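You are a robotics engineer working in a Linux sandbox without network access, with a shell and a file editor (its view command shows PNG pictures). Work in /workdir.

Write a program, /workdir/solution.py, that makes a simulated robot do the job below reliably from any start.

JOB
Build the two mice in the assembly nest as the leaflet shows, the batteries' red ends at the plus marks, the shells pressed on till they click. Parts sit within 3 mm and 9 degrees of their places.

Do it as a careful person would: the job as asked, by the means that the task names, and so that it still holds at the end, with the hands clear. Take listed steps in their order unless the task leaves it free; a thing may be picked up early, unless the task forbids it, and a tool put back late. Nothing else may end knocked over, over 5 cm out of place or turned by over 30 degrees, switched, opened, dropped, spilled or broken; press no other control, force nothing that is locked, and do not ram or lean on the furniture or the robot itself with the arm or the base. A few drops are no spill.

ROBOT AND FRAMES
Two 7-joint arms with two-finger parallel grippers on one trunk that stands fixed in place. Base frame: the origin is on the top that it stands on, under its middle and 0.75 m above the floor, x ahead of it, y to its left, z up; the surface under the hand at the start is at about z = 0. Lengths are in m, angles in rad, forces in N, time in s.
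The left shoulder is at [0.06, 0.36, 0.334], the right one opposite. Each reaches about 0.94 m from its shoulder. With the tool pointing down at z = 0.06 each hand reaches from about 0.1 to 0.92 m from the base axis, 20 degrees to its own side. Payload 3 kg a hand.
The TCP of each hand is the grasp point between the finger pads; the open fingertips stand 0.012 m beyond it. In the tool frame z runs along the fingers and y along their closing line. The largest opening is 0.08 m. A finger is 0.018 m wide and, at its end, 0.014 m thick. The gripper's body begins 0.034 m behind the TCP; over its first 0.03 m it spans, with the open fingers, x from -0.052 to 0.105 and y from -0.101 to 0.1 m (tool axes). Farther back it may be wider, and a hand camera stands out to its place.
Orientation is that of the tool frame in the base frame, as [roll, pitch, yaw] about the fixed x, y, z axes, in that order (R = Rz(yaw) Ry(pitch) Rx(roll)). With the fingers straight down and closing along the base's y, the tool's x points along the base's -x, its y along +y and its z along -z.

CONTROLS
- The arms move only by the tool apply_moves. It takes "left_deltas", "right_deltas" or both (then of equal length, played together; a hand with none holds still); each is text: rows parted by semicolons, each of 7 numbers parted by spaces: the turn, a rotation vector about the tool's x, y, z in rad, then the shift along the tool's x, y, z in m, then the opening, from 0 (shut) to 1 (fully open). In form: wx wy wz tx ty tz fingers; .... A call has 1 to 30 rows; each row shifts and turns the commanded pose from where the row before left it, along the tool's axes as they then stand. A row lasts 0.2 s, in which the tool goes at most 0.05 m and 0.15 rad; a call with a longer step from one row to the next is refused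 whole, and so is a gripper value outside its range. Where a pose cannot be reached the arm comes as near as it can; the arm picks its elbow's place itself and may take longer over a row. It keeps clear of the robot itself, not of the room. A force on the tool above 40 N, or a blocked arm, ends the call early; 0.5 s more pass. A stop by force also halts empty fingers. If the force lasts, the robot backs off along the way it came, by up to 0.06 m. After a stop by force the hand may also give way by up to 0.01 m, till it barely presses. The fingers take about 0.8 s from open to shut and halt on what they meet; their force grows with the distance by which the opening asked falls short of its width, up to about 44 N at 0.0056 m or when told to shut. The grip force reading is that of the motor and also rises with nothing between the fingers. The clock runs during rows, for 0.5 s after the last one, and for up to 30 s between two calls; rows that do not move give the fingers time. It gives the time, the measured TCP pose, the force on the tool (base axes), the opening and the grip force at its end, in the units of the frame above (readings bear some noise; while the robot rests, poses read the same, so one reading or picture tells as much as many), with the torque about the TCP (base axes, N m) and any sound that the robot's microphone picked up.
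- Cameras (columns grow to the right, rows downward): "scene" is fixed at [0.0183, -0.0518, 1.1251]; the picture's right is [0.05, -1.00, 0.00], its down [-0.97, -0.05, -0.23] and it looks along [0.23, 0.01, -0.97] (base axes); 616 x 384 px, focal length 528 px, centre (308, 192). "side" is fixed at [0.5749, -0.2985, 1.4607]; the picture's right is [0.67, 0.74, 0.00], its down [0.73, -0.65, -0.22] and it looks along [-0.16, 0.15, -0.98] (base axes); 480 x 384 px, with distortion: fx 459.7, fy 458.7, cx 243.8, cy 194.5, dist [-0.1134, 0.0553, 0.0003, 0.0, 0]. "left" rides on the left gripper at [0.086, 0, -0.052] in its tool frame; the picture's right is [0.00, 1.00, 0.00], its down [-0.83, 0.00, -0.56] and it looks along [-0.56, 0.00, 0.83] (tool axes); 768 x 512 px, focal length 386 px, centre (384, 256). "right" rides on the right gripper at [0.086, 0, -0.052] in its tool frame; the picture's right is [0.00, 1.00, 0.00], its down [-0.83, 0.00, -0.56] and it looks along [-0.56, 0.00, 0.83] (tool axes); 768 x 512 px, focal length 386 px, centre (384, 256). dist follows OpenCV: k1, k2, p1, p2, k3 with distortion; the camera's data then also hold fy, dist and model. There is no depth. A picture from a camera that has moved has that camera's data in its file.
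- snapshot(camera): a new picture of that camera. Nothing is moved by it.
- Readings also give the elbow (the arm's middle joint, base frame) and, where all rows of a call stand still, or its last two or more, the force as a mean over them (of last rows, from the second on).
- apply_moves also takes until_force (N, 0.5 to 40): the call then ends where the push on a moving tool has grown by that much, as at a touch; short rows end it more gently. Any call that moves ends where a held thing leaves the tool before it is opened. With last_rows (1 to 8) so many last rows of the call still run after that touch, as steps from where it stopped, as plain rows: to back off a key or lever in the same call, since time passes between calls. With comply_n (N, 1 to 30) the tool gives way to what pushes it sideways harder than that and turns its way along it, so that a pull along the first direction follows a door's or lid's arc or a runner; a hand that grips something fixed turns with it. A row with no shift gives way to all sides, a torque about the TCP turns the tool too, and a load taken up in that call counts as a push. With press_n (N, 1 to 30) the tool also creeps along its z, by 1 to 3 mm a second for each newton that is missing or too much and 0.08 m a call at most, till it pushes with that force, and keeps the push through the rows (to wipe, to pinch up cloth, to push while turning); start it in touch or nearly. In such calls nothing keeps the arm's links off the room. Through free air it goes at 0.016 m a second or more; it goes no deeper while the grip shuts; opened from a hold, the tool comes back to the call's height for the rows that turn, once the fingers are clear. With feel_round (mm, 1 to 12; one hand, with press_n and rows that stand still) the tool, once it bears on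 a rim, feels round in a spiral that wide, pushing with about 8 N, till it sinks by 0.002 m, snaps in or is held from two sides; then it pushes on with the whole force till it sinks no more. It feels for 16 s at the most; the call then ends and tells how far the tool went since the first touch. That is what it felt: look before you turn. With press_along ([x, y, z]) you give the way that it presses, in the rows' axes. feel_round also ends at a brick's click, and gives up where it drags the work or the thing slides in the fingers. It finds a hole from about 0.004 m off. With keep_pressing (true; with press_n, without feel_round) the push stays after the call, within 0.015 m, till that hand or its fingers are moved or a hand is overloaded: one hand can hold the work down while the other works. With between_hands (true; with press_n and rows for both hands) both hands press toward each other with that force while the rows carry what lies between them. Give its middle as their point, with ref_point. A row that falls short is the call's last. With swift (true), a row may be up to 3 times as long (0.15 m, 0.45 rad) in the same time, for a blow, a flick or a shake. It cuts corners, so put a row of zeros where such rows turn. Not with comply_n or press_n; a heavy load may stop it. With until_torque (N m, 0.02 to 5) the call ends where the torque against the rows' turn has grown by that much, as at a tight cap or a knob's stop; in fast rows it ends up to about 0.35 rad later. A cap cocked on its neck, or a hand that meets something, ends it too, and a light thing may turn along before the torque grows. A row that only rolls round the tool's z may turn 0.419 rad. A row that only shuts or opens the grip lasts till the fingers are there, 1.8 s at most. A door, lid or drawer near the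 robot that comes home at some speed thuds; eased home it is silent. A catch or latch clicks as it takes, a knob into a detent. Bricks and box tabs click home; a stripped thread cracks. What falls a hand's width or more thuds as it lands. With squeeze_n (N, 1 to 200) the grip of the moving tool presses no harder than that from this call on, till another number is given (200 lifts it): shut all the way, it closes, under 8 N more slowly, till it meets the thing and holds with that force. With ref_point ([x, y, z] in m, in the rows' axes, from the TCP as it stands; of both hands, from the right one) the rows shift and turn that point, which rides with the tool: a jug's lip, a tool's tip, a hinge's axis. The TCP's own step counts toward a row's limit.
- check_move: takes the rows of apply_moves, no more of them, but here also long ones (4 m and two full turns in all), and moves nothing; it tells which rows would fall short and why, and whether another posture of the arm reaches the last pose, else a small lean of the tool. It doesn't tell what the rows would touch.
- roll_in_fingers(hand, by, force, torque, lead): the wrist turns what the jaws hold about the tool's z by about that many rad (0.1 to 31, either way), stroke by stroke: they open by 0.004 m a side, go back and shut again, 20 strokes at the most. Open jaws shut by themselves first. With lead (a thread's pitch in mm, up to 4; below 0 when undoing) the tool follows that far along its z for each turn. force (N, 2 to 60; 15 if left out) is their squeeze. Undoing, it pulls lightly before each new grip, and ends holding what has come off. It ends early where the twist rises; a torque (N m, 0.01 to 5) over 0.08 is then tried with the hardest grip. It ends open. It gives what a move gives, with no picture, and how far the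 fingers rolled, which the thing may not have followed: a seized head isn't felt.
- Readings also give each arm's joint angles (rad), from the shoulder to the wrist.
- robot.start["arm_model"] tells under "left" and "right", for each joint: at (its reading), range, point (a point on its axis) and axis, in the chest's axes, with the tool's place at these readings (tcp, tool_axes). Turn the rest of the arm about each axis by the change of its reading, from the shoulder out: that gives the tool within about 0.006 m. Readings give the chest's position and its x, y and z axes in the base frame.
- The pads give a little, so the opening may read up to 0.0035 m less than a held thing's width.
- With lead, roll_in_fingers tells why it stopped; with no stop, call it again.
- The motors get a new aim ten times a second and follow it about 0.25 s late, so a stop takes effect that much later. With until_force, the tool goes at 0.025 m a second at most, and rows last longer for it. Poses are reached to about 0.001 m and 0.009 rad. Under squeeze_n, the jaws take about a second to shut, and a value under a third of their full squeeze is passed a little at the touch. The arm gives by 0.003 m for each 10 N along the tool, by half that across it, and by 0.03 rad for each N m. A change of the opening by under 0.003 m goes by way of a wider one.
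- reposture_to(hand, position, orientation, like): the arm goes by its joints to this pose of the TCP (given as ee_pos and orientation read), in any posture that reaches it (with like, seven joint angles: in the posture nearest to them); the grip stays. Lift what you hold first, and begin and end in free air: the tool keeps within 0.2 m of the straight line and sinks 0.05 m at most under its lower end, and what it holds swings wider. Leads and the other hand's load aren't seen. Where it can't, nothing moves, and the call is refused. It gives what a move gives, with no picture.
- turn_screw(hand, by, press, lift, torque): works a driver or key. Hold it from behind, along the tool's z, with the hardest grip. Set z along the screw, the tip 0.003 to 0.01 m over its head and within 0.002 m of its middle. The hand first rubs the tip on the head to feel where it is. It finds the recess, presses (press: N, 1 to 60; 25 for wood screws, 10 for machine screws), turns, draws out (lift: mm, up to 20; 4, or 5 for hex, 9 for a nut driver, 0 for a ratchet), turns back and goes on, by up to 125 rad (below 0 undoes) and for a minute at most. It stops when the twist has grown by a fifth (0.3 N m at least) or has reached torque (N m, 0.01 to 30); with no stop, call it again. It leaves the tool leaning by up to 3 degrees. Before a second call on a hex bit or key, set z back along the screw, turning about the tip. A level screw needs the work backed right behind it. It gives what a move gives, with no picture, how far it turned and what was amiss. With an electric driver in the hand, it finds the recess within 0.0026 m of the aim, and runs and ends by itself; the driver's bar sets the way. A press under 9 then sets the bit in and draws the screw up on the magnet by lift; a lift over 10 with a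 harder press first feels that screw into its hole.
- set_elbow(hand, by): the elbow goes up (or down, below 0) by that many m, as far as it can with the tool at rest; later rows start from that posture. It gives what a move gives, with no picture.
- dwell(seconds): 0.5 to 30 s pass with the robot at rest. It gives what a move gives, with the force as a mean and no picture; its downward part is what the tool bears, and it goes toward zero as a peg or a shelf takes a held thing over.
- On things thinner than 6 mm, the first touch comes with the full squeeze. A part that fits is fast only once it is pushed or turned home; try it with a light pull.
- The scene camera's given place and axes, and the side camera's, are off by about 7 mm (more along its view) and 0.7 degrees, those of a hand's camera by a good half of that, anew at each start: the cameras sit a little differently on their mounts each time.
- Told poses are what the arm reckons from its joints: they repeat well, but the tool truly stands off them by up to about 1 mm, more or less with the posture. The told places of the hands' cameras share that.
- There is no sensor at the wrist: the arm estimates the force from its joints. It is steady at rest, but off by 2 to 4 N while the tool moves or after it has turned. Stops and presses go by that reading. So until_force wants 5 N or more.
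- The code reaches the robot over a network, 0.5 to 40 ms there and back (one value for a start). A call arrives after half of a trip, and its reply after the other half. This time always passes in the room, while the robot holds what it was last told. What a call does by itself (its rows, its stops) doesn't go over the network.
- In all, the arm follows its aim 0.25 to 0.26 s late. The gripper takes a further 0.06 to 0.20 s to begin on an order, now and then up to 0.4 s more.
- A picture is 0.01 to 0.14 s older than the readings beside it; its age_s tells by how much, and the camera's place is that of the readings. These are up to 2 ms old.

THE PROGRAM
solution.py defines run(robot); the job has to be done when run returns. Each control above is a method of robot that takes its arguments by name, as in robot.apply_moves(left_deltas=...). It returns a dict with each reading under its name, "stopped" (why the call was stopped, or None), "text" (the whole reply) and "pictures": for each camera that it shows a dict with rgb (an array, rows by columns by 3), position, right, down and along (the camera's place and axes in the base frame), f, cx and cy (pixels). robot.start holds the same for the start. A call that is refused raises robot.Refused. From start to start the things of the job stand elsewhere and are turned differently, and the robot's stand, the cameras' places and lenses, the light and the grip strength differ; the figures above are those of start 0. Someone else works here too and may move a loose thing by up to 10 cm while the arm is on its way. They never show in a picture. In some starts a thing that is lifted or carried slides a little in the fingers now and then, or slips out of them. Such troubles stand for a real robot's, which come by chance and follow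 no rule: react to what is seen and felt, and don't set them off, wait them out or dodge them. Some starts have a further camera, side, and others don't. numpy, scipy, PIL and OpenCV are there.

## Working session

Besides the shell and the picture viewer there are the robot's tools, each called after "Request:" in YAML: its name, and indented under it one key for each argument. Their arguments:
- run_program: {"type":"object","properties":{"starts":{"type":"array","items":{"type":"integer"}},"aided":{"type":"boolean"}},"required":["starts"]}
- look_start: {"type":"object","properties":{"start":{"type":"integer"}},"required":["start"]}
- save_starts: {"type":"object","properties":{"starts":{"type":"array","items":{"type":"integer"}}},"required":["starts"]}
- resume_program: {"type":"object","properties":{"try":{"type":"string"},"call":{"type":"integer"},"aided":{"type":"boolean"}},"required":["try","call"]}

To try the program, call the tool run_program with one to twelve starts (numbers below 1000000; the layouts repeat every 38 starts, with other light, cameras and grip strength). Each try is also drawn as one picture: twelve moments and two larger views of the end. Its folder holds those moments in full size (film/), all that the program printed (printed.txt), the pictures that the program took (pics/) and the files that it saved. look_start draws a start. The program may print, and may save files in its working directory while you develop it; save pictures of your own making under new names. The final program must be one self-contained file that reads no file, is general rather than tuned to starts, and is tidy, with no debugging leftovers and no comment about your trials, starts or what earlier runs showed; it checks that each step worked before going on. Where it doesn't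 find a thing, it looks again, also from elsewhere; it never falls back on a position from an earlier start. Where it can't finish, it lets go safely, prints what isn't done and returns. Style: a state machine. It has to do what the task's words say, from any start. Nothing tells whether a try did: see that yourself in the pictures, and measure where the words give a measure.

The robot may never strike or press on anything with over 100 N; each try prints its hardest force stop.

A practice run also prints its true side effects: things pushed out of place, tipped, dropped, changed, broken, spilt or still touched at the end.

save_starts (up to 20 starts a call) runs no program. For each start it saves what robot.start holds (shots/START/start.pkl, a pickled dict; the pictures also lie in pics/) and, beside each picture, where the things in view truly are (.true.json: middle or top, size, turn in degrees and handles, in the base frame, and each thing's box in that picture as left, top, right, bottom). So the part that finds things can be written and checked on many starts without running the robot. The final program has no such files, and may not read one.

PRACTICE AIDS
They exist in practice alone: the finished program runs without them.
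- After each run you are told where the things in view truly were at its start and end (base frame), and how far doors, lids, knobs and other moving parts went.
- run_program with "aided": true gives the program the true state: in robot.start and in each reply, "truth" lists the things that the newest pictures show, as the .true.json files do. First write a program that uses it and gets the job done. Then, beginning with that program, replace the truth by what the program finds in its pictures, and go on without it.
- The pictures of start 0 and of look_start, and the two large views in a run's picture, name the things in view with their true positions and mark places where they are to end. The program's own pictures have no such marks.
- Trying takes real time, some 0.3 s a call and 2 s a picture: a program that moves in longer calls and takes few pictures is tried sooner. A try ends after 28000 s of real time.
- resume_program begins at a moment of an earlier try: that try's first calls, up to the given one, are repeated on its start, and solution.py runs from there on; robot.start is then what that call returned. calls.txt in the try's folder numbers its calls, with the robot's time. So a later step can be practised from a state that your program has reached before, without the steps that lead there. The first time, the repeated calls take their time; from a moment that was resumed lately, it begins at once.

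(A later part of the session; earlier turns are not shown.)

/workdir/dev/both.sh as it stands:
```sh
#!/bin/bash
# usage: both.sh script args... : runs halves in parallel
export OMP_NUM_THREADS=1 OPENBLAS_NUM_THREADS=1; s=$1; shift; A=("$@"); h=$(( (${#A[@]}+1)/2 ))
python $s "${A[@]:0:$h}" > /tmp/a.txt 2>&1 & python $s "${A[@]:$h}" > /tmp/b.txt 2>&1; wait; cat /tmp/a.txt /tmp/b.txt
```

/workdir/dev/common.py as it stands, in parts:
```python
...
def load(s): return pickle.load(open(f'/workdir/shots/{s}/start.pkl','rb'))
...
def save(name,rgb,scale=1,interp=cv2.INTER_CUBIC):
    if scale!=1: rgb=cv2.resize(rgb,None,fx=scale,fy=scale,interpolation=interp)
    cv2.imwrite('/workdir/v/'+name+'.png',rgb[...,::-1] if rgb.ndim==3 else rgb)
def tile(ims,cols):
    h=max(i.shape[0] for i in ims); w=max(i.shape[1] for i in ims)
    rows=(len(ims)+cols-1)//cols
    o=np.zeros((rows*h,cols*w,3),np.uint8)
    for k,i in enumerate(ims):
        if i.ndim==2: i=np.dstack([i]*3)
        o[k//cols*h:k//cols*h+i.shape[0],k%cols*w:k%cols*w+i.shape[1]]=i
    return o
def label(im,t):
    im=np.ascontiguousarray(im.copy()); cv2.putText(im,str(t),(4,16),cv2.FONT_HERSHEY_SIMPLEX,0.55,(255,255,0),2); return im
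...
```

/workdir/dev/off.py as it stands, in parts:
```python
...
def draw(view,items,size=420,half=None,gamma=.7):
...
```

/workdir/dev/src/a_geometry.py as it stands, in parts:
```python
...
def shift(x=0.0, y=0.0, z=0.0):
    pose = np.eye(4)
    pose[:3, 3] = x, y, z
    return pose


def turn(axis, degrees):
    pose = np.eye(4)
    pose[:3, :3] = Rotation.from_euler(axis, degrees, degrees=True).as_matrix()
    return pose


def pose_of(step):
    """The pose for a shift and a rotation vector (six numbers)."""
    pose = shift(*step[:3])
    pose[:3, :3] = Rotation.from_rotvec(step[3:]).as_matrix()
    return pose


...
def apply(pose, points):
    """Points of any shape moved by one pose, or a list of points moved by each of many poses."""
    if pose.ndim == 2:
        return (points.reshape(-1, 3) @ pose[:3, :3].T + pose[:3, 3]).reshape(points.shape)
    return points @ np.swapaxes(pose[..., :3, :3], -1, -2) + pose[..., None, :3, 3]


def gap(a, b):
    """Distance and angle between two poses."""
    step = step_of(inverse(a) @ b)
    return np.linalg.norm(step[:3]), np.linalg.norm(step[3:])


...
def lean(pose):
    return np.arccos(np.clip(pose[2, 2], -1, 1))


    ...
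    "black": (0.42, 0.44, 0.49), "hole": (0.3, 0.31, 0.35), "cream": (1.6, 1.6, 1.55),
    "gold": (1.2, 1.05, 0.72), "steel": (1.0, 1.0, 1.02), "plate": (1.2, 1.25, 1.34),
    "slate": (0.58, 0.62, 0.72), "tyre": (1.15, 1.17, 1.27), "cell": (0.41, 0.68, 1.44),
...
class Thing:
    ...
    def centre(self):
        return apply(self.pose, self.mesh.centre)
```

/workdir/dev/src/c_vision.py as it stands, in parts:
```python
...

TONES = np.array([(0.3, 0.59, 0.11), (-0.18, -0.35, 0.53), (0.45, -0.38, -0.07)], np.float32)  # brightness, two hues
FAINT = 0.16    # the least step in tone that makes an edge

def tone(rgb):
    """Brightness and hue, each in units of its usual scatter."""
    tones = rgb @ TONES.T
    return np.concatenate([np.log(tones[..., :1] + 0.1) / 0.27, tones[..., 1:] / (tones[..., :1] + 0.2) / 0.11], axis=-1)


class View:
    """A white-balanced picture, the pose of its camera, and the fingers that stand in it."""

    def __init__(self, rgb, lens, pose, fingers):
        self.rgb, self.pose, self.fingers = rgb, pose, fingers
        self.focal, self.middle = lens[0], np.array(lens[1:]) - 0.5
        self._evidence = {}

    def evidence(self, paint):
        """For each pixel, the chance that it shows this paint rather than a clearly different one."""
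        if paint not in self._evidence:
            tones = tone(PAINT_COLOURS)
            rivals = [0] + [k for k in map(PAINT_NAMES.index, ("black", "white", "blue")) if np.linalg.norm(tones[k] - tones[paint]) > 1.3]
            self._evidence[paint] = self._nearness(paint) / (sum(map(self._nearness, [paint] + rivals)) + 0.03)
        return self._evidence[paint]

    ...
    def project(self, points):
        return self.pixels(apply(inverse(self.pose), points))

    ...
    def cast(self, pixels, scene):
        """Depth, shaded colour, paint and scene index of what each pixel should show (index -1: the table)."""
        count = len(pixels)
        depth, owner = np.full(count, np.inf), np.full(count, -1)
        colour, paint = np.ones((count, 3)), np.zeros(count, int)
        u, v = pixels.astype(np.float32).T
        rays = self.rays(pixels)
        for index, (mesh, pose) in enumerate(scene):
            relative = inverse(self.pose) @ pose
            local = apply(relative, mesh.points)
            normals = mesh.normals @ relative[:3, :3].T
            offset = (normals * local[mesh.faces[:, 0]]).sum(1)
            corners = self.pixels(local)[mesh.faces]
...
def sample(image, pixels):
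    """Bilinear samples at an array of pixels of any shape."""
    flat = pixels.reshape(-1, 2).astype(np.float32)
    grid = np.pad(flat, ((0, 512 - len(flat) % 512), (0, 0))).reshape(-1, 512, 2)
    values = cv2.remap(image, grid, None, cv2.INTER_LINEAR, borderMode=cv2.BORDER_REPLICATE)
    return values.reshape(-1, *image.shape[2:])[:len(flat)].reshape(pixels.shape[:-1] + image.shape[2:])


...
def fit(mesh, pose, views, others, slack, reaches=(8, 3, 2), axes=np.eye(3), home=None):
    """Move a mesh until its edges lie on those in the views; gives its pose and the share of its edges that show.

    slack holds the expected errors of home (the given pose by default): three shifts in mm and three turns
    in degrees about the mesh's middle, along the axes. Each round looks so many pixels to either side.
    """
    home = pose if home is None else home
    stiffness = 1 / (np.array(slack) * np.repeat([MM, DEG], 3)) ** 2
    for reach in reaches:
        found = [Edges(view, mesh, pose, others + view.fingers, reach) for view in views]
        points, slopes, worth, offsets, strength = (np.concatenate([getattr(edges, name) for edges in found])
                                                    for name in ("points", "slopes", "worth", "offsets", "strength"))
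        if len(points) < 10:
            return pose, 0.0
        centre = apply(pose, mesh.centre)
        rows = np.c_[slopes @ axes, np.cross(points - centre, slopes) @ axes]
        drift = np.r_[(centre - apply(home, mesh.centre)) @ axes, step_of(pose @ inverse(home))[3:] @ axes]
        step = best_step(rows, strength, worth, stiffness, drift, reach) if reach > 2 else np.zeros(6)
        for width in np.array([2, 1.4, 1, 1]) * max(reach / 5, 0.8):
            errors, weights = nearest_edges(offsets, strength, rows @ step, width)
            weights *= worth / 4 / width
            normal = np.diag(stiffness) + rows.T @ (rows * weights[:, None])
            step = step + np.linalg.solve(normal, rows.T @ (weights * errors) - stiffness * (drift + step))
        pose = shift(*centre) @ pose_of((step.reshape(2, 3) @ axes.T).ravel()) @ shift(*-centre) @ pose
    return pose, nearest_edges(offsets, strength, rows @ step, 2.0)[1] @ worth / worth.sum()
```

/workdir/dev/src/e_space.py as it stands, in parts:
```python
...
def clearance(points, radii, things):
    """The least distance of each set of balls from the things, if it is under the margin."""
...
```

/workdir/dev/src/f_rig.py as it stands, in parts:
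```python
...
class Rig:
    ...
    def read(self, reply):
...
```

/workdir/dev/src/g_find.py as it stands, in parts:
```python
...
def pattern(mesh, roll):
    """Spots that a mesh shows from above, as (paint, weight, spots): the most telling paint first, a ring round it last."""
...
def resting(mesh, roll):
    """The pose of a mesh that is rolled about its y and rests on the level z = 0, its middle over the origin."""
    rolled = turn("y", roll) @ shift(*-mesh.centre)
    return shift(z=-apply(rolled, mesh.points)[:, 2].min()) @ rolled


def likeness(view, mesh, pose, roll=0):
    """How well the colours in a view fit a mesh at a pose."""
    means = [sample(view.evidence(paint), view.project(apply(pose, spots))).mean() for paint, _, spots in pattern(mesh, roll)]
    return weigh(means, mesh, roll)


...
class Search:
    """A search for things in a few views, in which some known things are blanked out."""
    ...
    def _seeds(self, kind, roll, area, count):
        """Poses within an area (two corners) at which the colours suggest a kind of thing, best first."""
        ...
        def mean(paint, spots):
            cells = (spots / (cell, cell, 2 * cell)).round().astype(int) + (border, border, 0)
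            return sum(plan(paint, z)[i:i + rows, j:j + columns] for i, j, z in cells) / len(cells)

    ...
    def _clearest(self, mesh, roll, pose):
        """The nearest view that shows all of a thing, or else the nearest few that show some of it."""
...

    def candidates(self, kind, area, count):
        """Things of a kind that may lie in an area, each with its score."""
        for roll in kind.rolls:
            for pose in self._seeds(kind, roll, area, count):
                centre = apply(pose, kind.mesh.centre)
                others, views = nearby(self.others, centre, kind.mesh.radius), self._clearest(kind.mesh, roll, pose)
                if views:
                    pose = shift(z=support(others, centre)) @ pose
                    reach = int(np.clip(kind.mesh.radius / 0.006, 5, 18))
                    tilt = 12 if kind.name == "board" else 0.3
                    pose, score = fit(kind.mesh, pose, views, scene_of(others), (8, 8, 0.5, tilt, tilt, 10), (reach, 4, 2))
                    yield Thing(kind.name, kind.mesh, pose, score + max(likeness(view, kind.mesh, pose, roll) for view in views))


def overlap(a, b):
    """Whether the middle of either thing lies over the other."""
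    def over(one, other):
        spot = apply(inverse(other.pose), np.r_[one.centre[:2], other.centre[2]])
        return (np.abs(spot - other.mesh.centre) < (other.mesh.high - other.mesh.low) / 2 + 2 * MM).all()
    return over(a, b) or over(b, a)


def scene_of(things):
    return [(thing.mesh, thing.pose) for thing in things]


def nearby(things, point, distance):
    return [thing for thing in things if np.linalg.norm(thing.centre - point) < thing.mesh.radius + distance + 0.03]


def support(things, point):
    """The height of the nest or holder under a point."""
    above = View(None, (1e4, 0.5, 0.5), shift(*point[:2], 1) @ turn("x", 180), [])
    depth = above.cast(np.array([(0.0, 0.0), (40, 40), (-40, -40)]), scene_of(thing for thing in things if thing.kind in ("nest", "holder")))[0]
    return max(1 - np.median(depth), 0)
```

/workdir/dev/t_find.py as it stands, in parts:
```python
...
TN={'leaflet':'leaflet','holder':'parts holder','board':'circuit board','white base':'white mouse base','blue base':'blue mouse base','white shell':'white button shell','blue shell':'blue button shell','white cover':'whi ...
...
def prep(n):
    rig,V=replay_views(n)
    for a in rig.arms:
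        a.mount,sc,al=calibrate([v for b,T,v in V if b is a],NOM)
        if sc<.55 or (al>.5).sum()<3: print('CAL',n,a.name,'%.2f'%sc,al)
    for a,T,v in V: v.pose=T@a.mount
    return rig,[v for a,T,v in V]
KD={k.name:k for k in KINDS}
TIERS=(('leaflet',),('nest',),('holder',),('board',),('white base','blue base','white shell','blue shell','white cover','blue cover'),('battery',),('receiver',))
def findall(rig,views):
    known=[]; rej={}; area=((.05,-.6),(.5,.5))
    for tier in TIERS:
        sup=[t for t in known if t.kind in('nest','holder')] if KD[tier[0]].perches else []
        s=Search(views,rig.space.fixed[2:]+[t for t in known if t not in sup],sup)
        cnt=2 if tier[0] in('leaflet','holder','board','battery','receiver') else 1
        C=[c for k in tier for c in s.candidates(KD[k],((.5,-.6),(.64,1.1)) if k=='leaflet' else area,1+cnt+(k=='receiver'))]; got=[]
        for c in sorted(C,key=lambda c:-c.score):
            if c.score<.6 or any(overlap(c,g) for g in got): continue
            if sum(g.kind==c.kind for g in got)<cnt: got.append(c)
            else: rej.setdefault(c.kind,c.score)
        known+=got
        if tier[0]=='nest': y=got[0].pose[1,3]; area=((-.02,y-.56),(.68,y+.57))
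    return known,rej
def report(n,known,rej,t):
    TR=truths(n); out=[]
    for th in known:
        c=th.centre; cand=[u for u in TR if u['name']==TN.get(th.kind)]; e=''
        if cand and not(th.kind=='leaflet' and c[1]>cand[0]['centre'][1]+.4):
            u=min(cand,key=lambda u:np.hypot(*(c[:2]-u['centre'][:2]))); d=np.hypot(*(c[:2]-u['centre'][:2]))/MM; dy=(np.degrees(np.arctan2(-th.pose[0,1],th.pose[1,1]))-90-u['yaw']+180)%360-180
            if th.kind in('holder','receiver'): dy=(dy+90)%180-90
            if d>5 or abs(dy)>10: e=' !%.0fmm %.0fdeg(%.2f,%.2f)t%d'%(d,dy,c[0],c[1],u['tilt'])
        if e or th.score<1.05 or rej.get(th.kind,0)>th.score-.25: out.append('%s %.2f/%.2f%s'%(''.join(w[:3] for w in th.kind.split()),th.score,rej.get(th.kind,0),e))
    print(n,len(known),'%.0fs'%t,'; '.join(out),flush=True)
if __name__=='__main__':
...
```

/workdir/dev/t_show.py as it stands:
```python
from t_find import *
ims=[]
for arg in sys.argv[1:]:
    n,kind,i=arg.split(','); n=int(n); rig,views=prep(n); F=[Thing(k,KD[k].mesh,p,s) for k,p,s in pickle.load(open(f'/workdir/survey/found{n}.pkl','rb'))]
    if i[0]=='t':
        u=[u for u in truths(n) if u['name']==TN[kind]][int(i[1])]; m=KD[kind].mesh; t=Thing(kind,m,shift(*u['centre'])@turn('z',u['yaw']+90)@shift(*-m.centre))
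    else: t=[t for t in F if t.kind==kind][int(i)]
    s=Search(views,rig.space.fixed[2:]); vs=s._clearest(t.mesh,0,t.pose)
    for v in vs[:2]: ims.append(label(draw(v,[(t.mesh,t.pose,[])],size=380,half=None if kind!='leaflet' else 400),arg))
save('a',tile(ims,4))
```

```bash
cd /workdir/dev; cat > t_a.py <<'E'
from t_find import *
for n,c in((2,(.271,.216,0)),(2,(.182,-.231,0))):
    rig,views=prep(n); s=Search(views,rig.space.fixed[2:]); k=KD['holder']; p=shift(*c); v=s._clearest(k.mesh,0,p)[0]; print('cam',v.pose[:3,3])
    for a,d in(((.04,.02),(1,0)),((-.04,.02),(-1,0)),((0,.085),(0,1)),((0,-.085),(0,-1))):
        P=np.array([(a[0]+d[0]*t,a[1]+d[1]*t,.0118) for t in np.arange(-6,10)*1.1e-3]); T=sample(v.rgb,v.project(apply(p,P)))@TONES.T
        print(d,'L',(T[:,0]*100).astype(int),'b',(T[::2,1]*100).astype(int))
print(PAINT_COLOURS[PAINT_NAMES.index('slate')]@TONES.T)
E
python t_a.py
```

```text
cam [0.38 0.3  0.43]
(1, 0) L [60 60 59 60 60 60 58 43 31 36 40 41 43 46 51 55] b [5 5 5 4 2 0 0 0]
(-1, 0) L [62 61 61 62 63 65 71 73 77 80 82 85 88 92 93 94] b [5 5 5 2 0 0 0 0]
(0, 1) L [ 73  70  53  57  59  50  48  47  48  50  55  78  74  91 112  75] b [-9 -8 -7 -5 -3 -2 -1 -1]
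(0, -1) L [61 61 62 65 74 75 77 78 80 83 85 87 89 90 92 92] b [5 4 1 0 0 0 0 0]
cam [ 0.33 -0.13  0.42]
(1, 0) L [52 52 52 54 53 54 50 38 28 29 36 41 46 51 56 62] b [5 4 5 3 2 0 0 0]
(-1, 0) L [54 54 54 53 55 56 57 58 58 60 64 68 73 77 80 84] b [5 5 3 1 0 0 0 0]
(0, 1) L [54 55 54 53 54 55 55 56 58 56 44 33 37 46 50 55] b [5 5 4 5 4 2 0 0]
(0, -1) L [51 52 56 57 59 60 61 65 68 69 73 75 76 79 81 83] b [4 2 0 0 0 0 0 0]
[ 0.62  0.06 -0.03]
```

```bash
cd /workdir/dev; python - <<'E'
p='src/c_vision.py'; s=open(p).read()
s=s.replace("(-0.18, -0.35, 0.53), (0.45, -0.38, -0.07)]","(-0.36, -0.7, 1.06), (0.9, -0.76, -0.14)]").replace("+ 0.2) / 0.11]","+ 0.2) / 0.22]")
s=s.replace("colour, paint = np.ones((count, 3)), np.zeros(count, int)","colour, paint = np.full((count, 3), SHADOW), np.zeros(count, int)")
s=s.replace("FAINT = 0.16 ","SHADOW = 0.78   # the table's brightness close to a thing\nFAINT = 0.16 ")
open(p,'w').write(s)
E
./both.sh t_find.py $(seq 0 12)
```

```text
0 16 11s rec 1.55/0.75 !3mm 11deg(0.23,-0.15)t0
1 14 10s lea 0.69/0.00 !111mm 1deg(0.51,0.09)t0; hol 0.89/0.00; boa 0.95/0.00; boa 0.70/0.00; blubas 0.98/0.62 !3mm 180deg(0.22,-0.01)t0; rec 1.28/0.93 !102mm 65deg(0.40,0.21)t0
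2 16 9s hol 1.11/0.00 !6mm -1deg(0.18,-0.23)t0; hol 0.97/0.00; boa 0.87/0.00
3 16 10s boa 0.95/0.00
4 15 11s hol 0.99/0.00; boa 0.96/0.00; blucov 1.30/0.00 !11mm 94deg(0.62,-0.17)t0
5 16 15s boa 1.04/0.00
6 15 10s bat 0.97/0.00
CAL 7 left 0.67 [0.22 0.67 0.23 0.22 0.1  0.14 0.23]
7 15 11s blucov 1.20/0.00 !5mm 7deg(0.12,-0.68)t0; blushe 1.17/0.00 !4mm 10deg(0.55,-0.74)t0; bat 0.85/0.00
8 15 10s boa 1.00/0.00; bat 0.89/0.00
9 14 9s hol 0.90/0.00; rec 0.90/0.87 !16mm -68deg(0.29,-0.08)t90
CAL 10 left 0.73 [0.2  0.12 0.75 0.08 0.19 0.08 0.76]
10 15 12s boa 0.91/0.00; whicov 1.18/0.97 !132mm -47deg(0.56,0.22)t0; bat 0.95/0.00
11 15 13s 
12 14 12s 
```

```bash
cd /workdir/dev
sed -i 's/"steel": (1.0, 1.0, 1.02)/"steel": (1.35, 1.35, 1.38)/' src/a_geometry.py
python - <<'E'
p='t_find.py'; s=open(p).read()
s=s.replace("TIERS=(('leaflet',),('nest',),","TIERS=(('nest',),('leaflet',),").replace("in('leaflet','holder','board'","in('holder','board'").replace("((.5,-.6),(.64,1.1))","((.52,y-.1),(.64,y+.1))")
s=s.replace("    print(n,len(known)","""    for u in TR:
        if u['name'] in TN.values() and not any(TN.get(t.kind)==u['name'] and np.hypot(*(t.centre[:2]-u['centre'][:2]))<.03 for t in known): out.append('MISS %s %s'%(u['name'],u['centre']))
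    print(n,len(known)""").replace("th.score<1.05","th.score<.9")
open(p,'w').write(s)
E
./both.sh t_find.py $(seq 0 12)
```

```text
0 16 10s rec 1.55/0.75 !3mm 11deg(0.23,-0.15)t0
1 15 9s hol 0.89/0.00; boa 0.76/0.00; blubas 0.98/0.62 !3mm 180deg(0.22,-0.01)t0; MISS blue button shell [0.559, -0.181, 0.015]
2 16 9s hol 1.11/0.00 !6mm -1deg(0.18,-0.23)t0; boa 0.87/0.00
3 16 8s 
4 15 8s blucov 1.30/0.00 !11mm 94deg(0.62,-0.17)t0; MISS red-tipped battery [0.299, -0.248, 0.005]
5 16 9s 
6 15 8s MISS white battery cover [0.504, 0.376, 0.015]
CAL 7 left 0.67 [0.22 0.67 0.23 0.22 0.1  0.14 0.23]
7 15 10s blucov 1.20/0.00 !5mm 7deg(0.12,-0.68)t0; blushe 1.17/0.00 !4mm 10deg(0.55,-0.74)t0; bat 0.85/0.00; MISS circuit board [0.226, -0.628, 0.016]
8 16 9s bat 0.89/0.00
9 15 8s hol 0.90/0.00; rec 1.11/0.89; MISS red-tipped battery [0.177, -0.119, 0.005]
CAL 10 left 0.73 [0.2  0.12 0.75 0.08 0.19 0.08 0.76]
10 16 8s 
11 15 9s MISS circuit board [0.375, 0.013, 0.029]
12 14 9s MISS circuit board [0.146, 0.202, 0.015]; MISS circuit board [0.086, -0.101, 0.016]
```

```bash
cd /workdir/dev; cat > t_a.py <<'E'
from t_find import *
ims=[]
for n,kind,c in((1,'blue shell',(.559,-.181)),(4,'battery',(.299,-.248)),(6,'white cover',(.504,.376)),(7,'board',(.226,-.628)),(9,'battery',(.177,-.119)),(11,'board',(.375,.013)),(12,'board',(.146,.202)),(12,'board',(.086,-.101))):
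    rig,views=prep(n); F=[Thing(k,KD[k].mesh,p,s) for k,p,s in pickle.load(open(f'/workdir/survey/found{n}.pkl','rb'))]
    s=Search(views,rig.space.fixed[2:]+[t for t in F if t.kind=='leaflet'],[t for t in F if t.kind in('nest','holder')]); k=KD[kind]; c=np.array(c)
    C=sorted(s.candidates(k,(c-.02,c+.02),1),key=lambda t:-t.score)
    t=C[0] if C else Thing(kind,k.mesh,shift(*c)@resting(k.mesh,0)); v=s._clearest(k.mesh,0,t.pose)[0]
    print(n,kind,['%.2f'%t.score for t in C],'like %.2f'%likeness(v,k.mesh,t.pose),[(PAINT_NAMES[p],'%.2f'%w,'%.2f'%sample(v.evidence(p),v.project(apply(t.pose,sp))).mean()) for p,w,sp in pattern(k.mesh,0)],'lean %.0f'%(lean(t.pose)/DEG))
    ims.append(label(draw(v,[(t.mesh,t.pose,[])],size=300),n))
save('a',tile(ims,4))
E
python t_a.py
```

```text
1 blue shell ['1.15'] like 0.46 [('blue', '0.77', '0.48'), ('hole', '0.23', '0.53'), ('blue', '-0.60', '0.01')] lean 0
4 battery ['1.07'] like 0.24 [('cell', '0.55', '0.28'), ('red', '0.33', '0.70'), ('plate', '0.13', '0.31'), ('cell', '-0.60', '0.00')] lean 0
6 white cover ['1.49', '0.88', '0.85', '0.83', '0.74'] like 0.54 [('white', '1.00', '0.60'), ('white', '-0.60', '0.10')] lean 0
CAL 7 left 0.67 [0.22 0.67 0.23 0.22 0.1  0.14 0.23]
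7 board ['0.56', '0.42', '0.40'] like 0.25 [('green', '0.53', '0.33'), ('black', '0.23', '0.69'), ('cream', '0.12', '0.40'), ('gold', '0.11', '0.18'), ('green', '-0.60', '0.07')] lean 3
9 battery ['0.84'] like 0.15 [('cell', '0.55', '0.21'), ('red', '0.33', '0.63'), ('plate', '0.13', '0.34'), ('cell', '-0.60', '0.00')] lean 0
11 board ['0.43', '0.42', '0.33', '0.26'] like 0.27 [('green', '0.53', '0.38'), ('black', '0.23', '0.77'), ('cream', '0.12', '0.13'), ('gold', '0.11', '0.18'), ('green', '-0.60', '0.11')] lean 4
12 board ['0.54', '0.44', '0.43', '0.39', '0.26'] like 0.24 [('green', '0.53', '0.35'), ('black', '0.23', '0.89'), ('cream', '0.12', '0.02'), ('gold', '0.11', '0.12'), ('green', '-0.60', '0.12')] lean 6
12 board ['0.59', '0.45', '0.39'] like 0.37 [('green', '0.53', '0.47'), ('black', '0.23', '0.75'), ('cream', '0.12', '0.07'), ('gold', '0.11', '0.21'), ('green', '-0.60', '0.10')] lean 5
```

View /workdir/v/a.png

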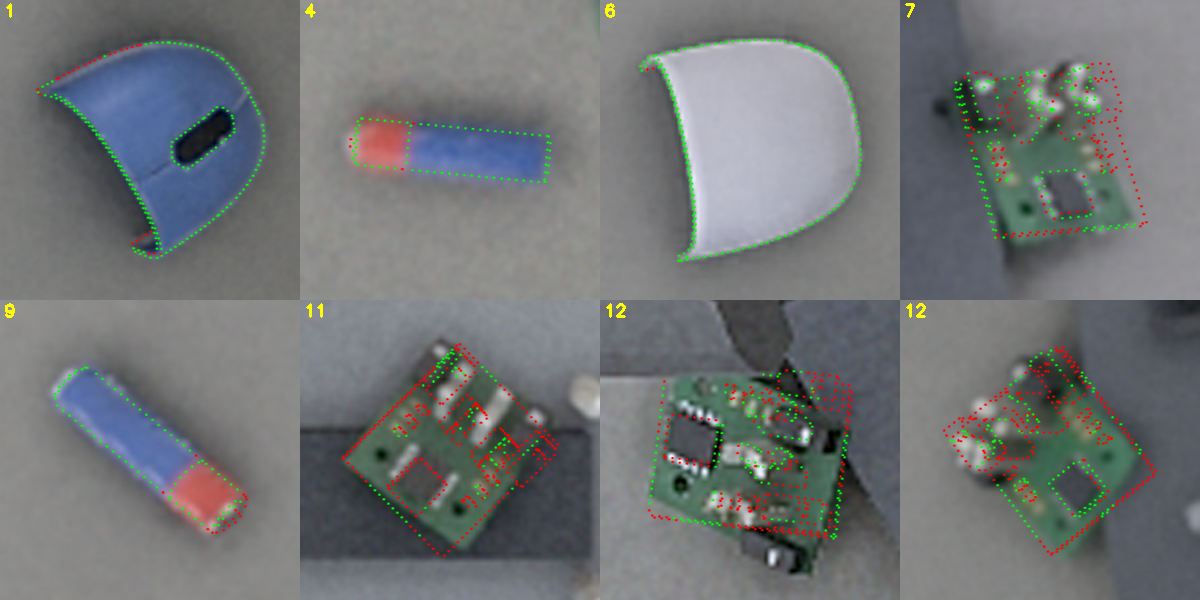

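```bash
cd /workdir/dev
python - <<'E'
p='src/c_vision.py'; s=open(p).read()
a=s.index("    tones = rgb @ TONES.T\n"); b=s.index("\n\nclass View")
s=s[:a]+'''    tones = rgb @ TONES.T
    light, hue = tones[..., :1], tones[..., 1:]
    hue = hue / (np.hypot(hue[..., :1], hue[..., 1:]) + 0.5 * (light + 0.2))
    return np.concatenate([np.log(light + 0.1) / 0.3, hue / 0.17], axis=-1)
'''+s[b:]
open(p,'w').write(s)
p='src/g_find.py'; s=open(p).read()
a=s.index("    def candidates("); b=s.index("def overlap")
s=s[:a]+'''    def settle(self, kind, pose, roll=0):
        """The thing that the views show at about this pose."""
        mesh, centre = kind.mesh, apply(pose, kind.mesh.centre)
        others, views = nearby(self.others, centre, mesh.radius), self._clearest(mesh, roll, pose)
        if not views:
            return Thing(kind.name, mesh, pose)
        pixel = np.linalg.norm(views[0].pose[:3, 3] - centre) / views[0].focal
        reach = int(np.clip((0.003 + mesh.radius / 8) / pixel, 5, 18))

        def attempt(seed, rise, tilt):
            found, score = fit(mesh, seed, views, scene_of(others), (8, 8, rise, tilt, tilt, 10), (reach, 4, 2))
            return Thing(kind.name, mesh, found, score + max(likeness(view, mesh, found, roll) for view in views))

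        best = attempt(pose, 0.7, 0.4)
        if kind.perches and best.score < 1.25 and any(clearance(centre[None], mesh.radius, [other]) < 0 for other in others):
            for seed in [best.pose] + [about(centre, turn("z", way) @ turn("y", 18) @ turn("z", -way)) @ pose for way in range(0, 360, 60)]:
                toward = views[0].pose[:3, 3] - centre
                leaning = attempt(shift(*toward * 0.005 / toward[2]) @ seed, 6, 8)
                best = leaning if leaning.score > best.score + 0.03 else best
        return best

    def candidates(self, kind, area, count):
        """Things of a kind that may lie in an area, each with its score."""
        for roll in kind.rolls:
            for pose in self._seeds(kind, roll, area, count):
                yield self.settle(kind, shift(z=support(self.others, apply(pose, kind.mesh.centre))) @ pose, roll)


'''+s[b:]
open(p,'w').write(s)
p='src/a_geometry.py'; s=open(p).read()
s=s.replace("def gap(",'''def about(point, motion):
    return shift(*point) @ motion @ shift(*-point)


def gap(''')
open(p,'w').write(s)
p='src/c_vision.py'; s=open(p).read()
s=s.replace("pose = shift(*centre) @ pose_of((step.reshape(2, 3) @ axes.T).ravel()) @ shift(*-centre) @ pose","pose = about(centre, pose_of((step.reshape(2, 3) @ axes.T).ravel())) @ pose")
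open(p,'w').write(s)
p='t_find.py'; s=open(p).read()
s=s.replace("1+cnt+(k=='receiver')","(2 if k in('nest','leaflet') else 4)")
open(p,'w').write(s)
E
./both.sh t_find.py $(seq 0 12)
```

```text
0 15 11s MISS leaflet [0.613, -0.057, 0.133]
1 15 11s blubas 1.04/0.62 !3mm 180deg(0.22,-0.01)t0; MISS leaflet [0.619, 0.09, 0.133]
2 15 10s rec 1.50/0.86 !2mm 13deg(0.07,0.17)t0; MISS leaflet [0.619, -0.06, 0.133]
3 15 11s MISS leaflet [0.619, 0.05, 0.133]
4 15 10s blucov 1.38/0.76 !11mm 94deg(0.62,-0.17)t0; MISS leaflet [0.587, 0.155, 0.133]
5 15 10s MISS leaflet [0.619, 0.14, 0.133]
6 15 10s MISS leaflet [0.604, 0.073, 0.133]
CAL 7 left 0.67 [0.22 0.67 0.23 0.22 0.1  0.14 0.23]
7 15 12s boa 0.81/0.00; blucov 1.23/0.69 !5mm 9deg(0.12,-0.68)t0; MISS leaflet [0.616, -0.364, 0.133]
8 15 10s MISS leaflet [0.619, -0.01, 0.133]
9 15 10s rec 0.82/0.81 !17mm 84deg(0.29,-0.11)t90; MISS leaflet [0.608, -0.001, 0.133]
CAL 10 left 0.73 [0.2  0.12 0.75 0.08 0.19 0.08 0.76]
10 15 10s MISS leaflet [0.617, 0.038, 0.133]
11 15 10s boa 0.90/0.00; MISS leaflet [0.612, -0.115, 0.133]
12 15 11s boa 0.66/0.00 !8mm 16deg(0.15,0.21)t24; MISS leaflet [0.6, -0.023, 0.133]
```

```bash
cd /workdir/dev; cat > t_a.py <<'E'
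from t_find import *
ims=[]
print({k:tone(np.array(v)).round(1).tolist() for k,v in PAINTS.items()})
for n,kind,c,roll in((0,'leaflet',(.613,-.057),0),(3,'leaflet',(.619,.05),0),(9,'receiver',(.286,-.098),90)):
    rig,views=prep(n); F=[Thing(k,KD[k].mesh,p,s) for k,p,s in pickle.load(open(f'/workdir/survey/found{n}.pkl','rb'))]
    s=Search(views,rig.space.fixed[2:]+[t for t in F if t.kind in('nest','holder')]); k=KD[kind]; c=np.array(c)
    C=sorted([s.settle(k,p,roll) for p in s._seeds(k,roll,(c-.02,c+.02),1)],key=lambda t:-t.score)
    t=C[0] if C else Thing(kind,k.mesh,shift(*c)@resting(k.mesh,roll)); v=s._clearest(k.mesh,roll,t.pose)[0]
    print(n,kind,['%.2f'%t.score for t in C],'like %.2f'%likeness(v,k.mesh,t.pose,roll),[(PAINT_NAMES[p],'%.2f'%w,'%.2f'%sample(v.evidence(p),v.project(apply(t.pose,sp))).mean()) for p,w,sp in pattern(k.mesh,roll)],np.median(sample(v.rgb,v.project(apply(t.pose,pattern(k.mesh,roll)[0][2]))),axis=0))
    ims.append(label(draw(v,[(t.mesh,t.pose,[])],size=300),n))
save('a',tile(ims,4))
E
python t_a.py
```

```text
{'table': [0.3, -0.0, -0.0], 'white': [1.7, 1.0, -0.2], 'blue': [-0.0, 3.4, -1.6], 'green': [-1.5, -0.9, -2.5], 'red': [-0.3, -1.7, 3.6], 'lens': [-2.2, -1.2, 3.0], 'black': [-2.1, 0.9, -0.4], 'hole': [-3.0, 0.9, -0.3], 'cream': [1.8, -0.3, 0.0], 'gold': [0.5, -2.2, 1.0], 'steel': [1.2, 0.2, -0.0], 'plate': [1.0, 0.8, -0.4], 'slate': [-1.1, 1.3, -0.5], 'tyre': [0.8, 0.8, -0.2], 'cell': [-0.8, 3.8, -1.5], 'rubber': [-0.7, 0.8, -0.3], 'finger': [2.9, 1.0, -0.5], 'paper': [2.3, -0.3, 0.0]}
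0 leaflet [] like 0.29 [('paper', '1.00', '0.42'), ('paper', '-0.60', '0.13')] [1.85 1.88 1.92]
3 leaflet [] like 0.07 [('paper', '1.00', '0.22'), ('paper', '-0.60', '0.11')] [1.38 1.46 1.54]
9 receiver ['1.16', '0.73', '0.66'] like 0.40 [('black', '0.47', '0.85'), ('steel', '0.53', '0.55'), ('black', '-0.60', '0.47')] [0.42 0.43 0.47]
```

```bash
cd /workdir; ls -la . dev dev/src; wc -l dev/src/*.py dev/*.py
```

```text
.:
total 48
drwxr-xr-x  9 agent agent 4096 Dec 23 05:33 .
drwxr-xr-x 22 root  root  4096 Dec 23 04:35 ..
drwxr-xr-x  4 agent agent 4096 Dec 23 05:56 dev
drwxr-xr-x  2 agent agent 4096 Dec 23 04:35 pics
drwxr-xr-x 28 agent agent 4096 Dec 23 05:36 runs
drwxr-xr-x 40 agent agent 4096 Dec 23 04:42 shots
-rw-r--r--  1 agent agent 2012 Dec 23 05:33 solution.py
drwxr-xr-x  3 agent agent 4096 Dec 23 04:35 start0
drwxr-xr-x  2 agent agent 4096 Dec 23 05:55 survey
drwxr-xr-x  2 agent agent 4096 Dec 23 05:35 v

dev:
total 148
drwxr-xr-x 4 agent agent 4096 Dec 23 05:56 .
drwxr-xr-x 9 agent agent 4096 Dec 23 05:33 ..
drwxr-xr-x 2 agent agent 4096 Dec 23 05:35 __pycache__
-rwxr-xr-x 1 agent agent  285 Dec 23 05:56 both.sh
-rw-r--r-- 1 agent agent 1697 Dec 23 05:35 common.py
-rw-r--r-- 1 agent agent 2868 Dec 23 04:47 ex.py
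-rw-r--r-- 1 agent agent 2057 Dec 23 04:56 he.py
-rw-r--r-- 1 agent agent  293 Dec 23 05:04 he4.pkl
-rw-r--r-- 1 agent agent 1794 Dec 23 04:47 kin0.py
-rw-r--r-- 1 agent agent 6448 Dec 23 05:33 lab.py
-rw-r--r-- 1 agent agent 3683 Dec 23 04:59 m1.py
-rw-r--r-- 1 agent agent 1662 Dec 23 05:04 m2.py
-rw-r--r-- 1 agent agent 5066 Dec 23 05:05 m3.py
-rw-r--r-- 1 agent agent 1902 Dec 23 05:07 m4.py
-rw-r--r-- 1 agent agent 2201 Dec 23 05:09 m5.py
-rw-r--r-- 1 agent agent  354 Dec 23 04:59 mods.py
-rw-r--r-- 1 agent agent 2051 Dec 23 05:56 off.py
-rw-r--r-- 1 agent agent 1226 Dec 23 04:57 ortho.py
-rw-r--r-- 1 agent agent 4616 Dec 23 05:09 shapefit.py
drwxr-xr-x 2 agent agent 4096 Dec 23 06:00 src
-rw-r--r-- 1 agent agent 2987 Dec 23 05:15 state_a.pkl
-rw-r--r-- 1 agent agent 2987 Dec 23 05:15 state_b.pkl
-rw-r--r-- 1 agent agent 2987 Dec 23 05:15 state_c.pkl
-rw-r--r-- 1 agent agent 2987 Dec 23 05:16 state_d.pkl
-rw-r--r-- 1 agent agent 3021 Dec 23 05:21 state_e.pkl
-rw-r--r-- 1 agent agent 3021 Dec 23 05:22 state_f.pkl
-rw-r--r-- 1 agent agent 1036 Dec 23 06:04 t_a.py
-rw-r--r-- 1 agent agent  572 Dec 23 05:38 t_cal.py
-rw-r--r-- 1 agent agent  931 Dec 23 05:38 t_cal2.py
-rw-r--r-- 1 agent agent 4111 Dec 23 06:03 t_find.py
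-rw-r--r-- 1 agent agent 1969 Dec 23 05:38 t_fing.py
-rw-r--r-- 1 agent agent  653 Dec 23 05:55 t_show.py
-rw-r--r-- 1 agent agent  776 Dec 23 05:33 t_sv.py

dev/src:
total 76
drwxr-xr-x 2 agent agent  4096 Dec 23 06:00 .
drwxr-xr-x 4 agent agent  4096 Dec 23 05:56 ..
-rw-r--r-- 1 agent agent  6107 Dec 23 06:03 a_geometry.py
-rw-r--r-- 1 agent agent  6634 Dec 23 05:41 b_models.py
-rw-r--r-- 1 agent agent 12951 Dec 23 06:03 c_vision.py
-rw-r--r-- 1 agent agent  7016 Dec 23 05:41 d_arm.py
-rw-r--r-- 1 agent agent  4511 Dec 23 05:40 e_space.py
-rw-r--r-- 1 agent agent  5703 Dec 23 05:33 f_rig.py
-rw-r--r-- 1 agent agent  9144 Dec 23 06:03 g_find.py
  180 dev/src/a_geometry.py
  134 dev/src/b_models.py
  225 dev/src/c_vision.py
  116 dev/src/d_arm.py
   80 dev/src/e_space.py
  114 dev/src/f_rig.py
  158 dev/src/g_find.py
   34 dev/common.py
   45 dev/ex.py
   33 dev/he.py
   30 dev/kin0.py
   81 dev/lab.py
   53 dev/m1.py
   22 dev/m2.py
   64 dev/m3.py
   24 dev/m4.py
   25 dev/m5.py
    8 dev/mods.py
   35 dev/off.py
   20 dev/ortho.py
   64 dev/shapefit.py
   11 dev/t_a.py
   11 dev/t_cal.py
   17 dev/t_cal2.py
   52 dev/t_find.py
   28 dev/t_fing.py
   10 dev/t_show.py
   16 dev/t_sv.py
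 1690 total
```

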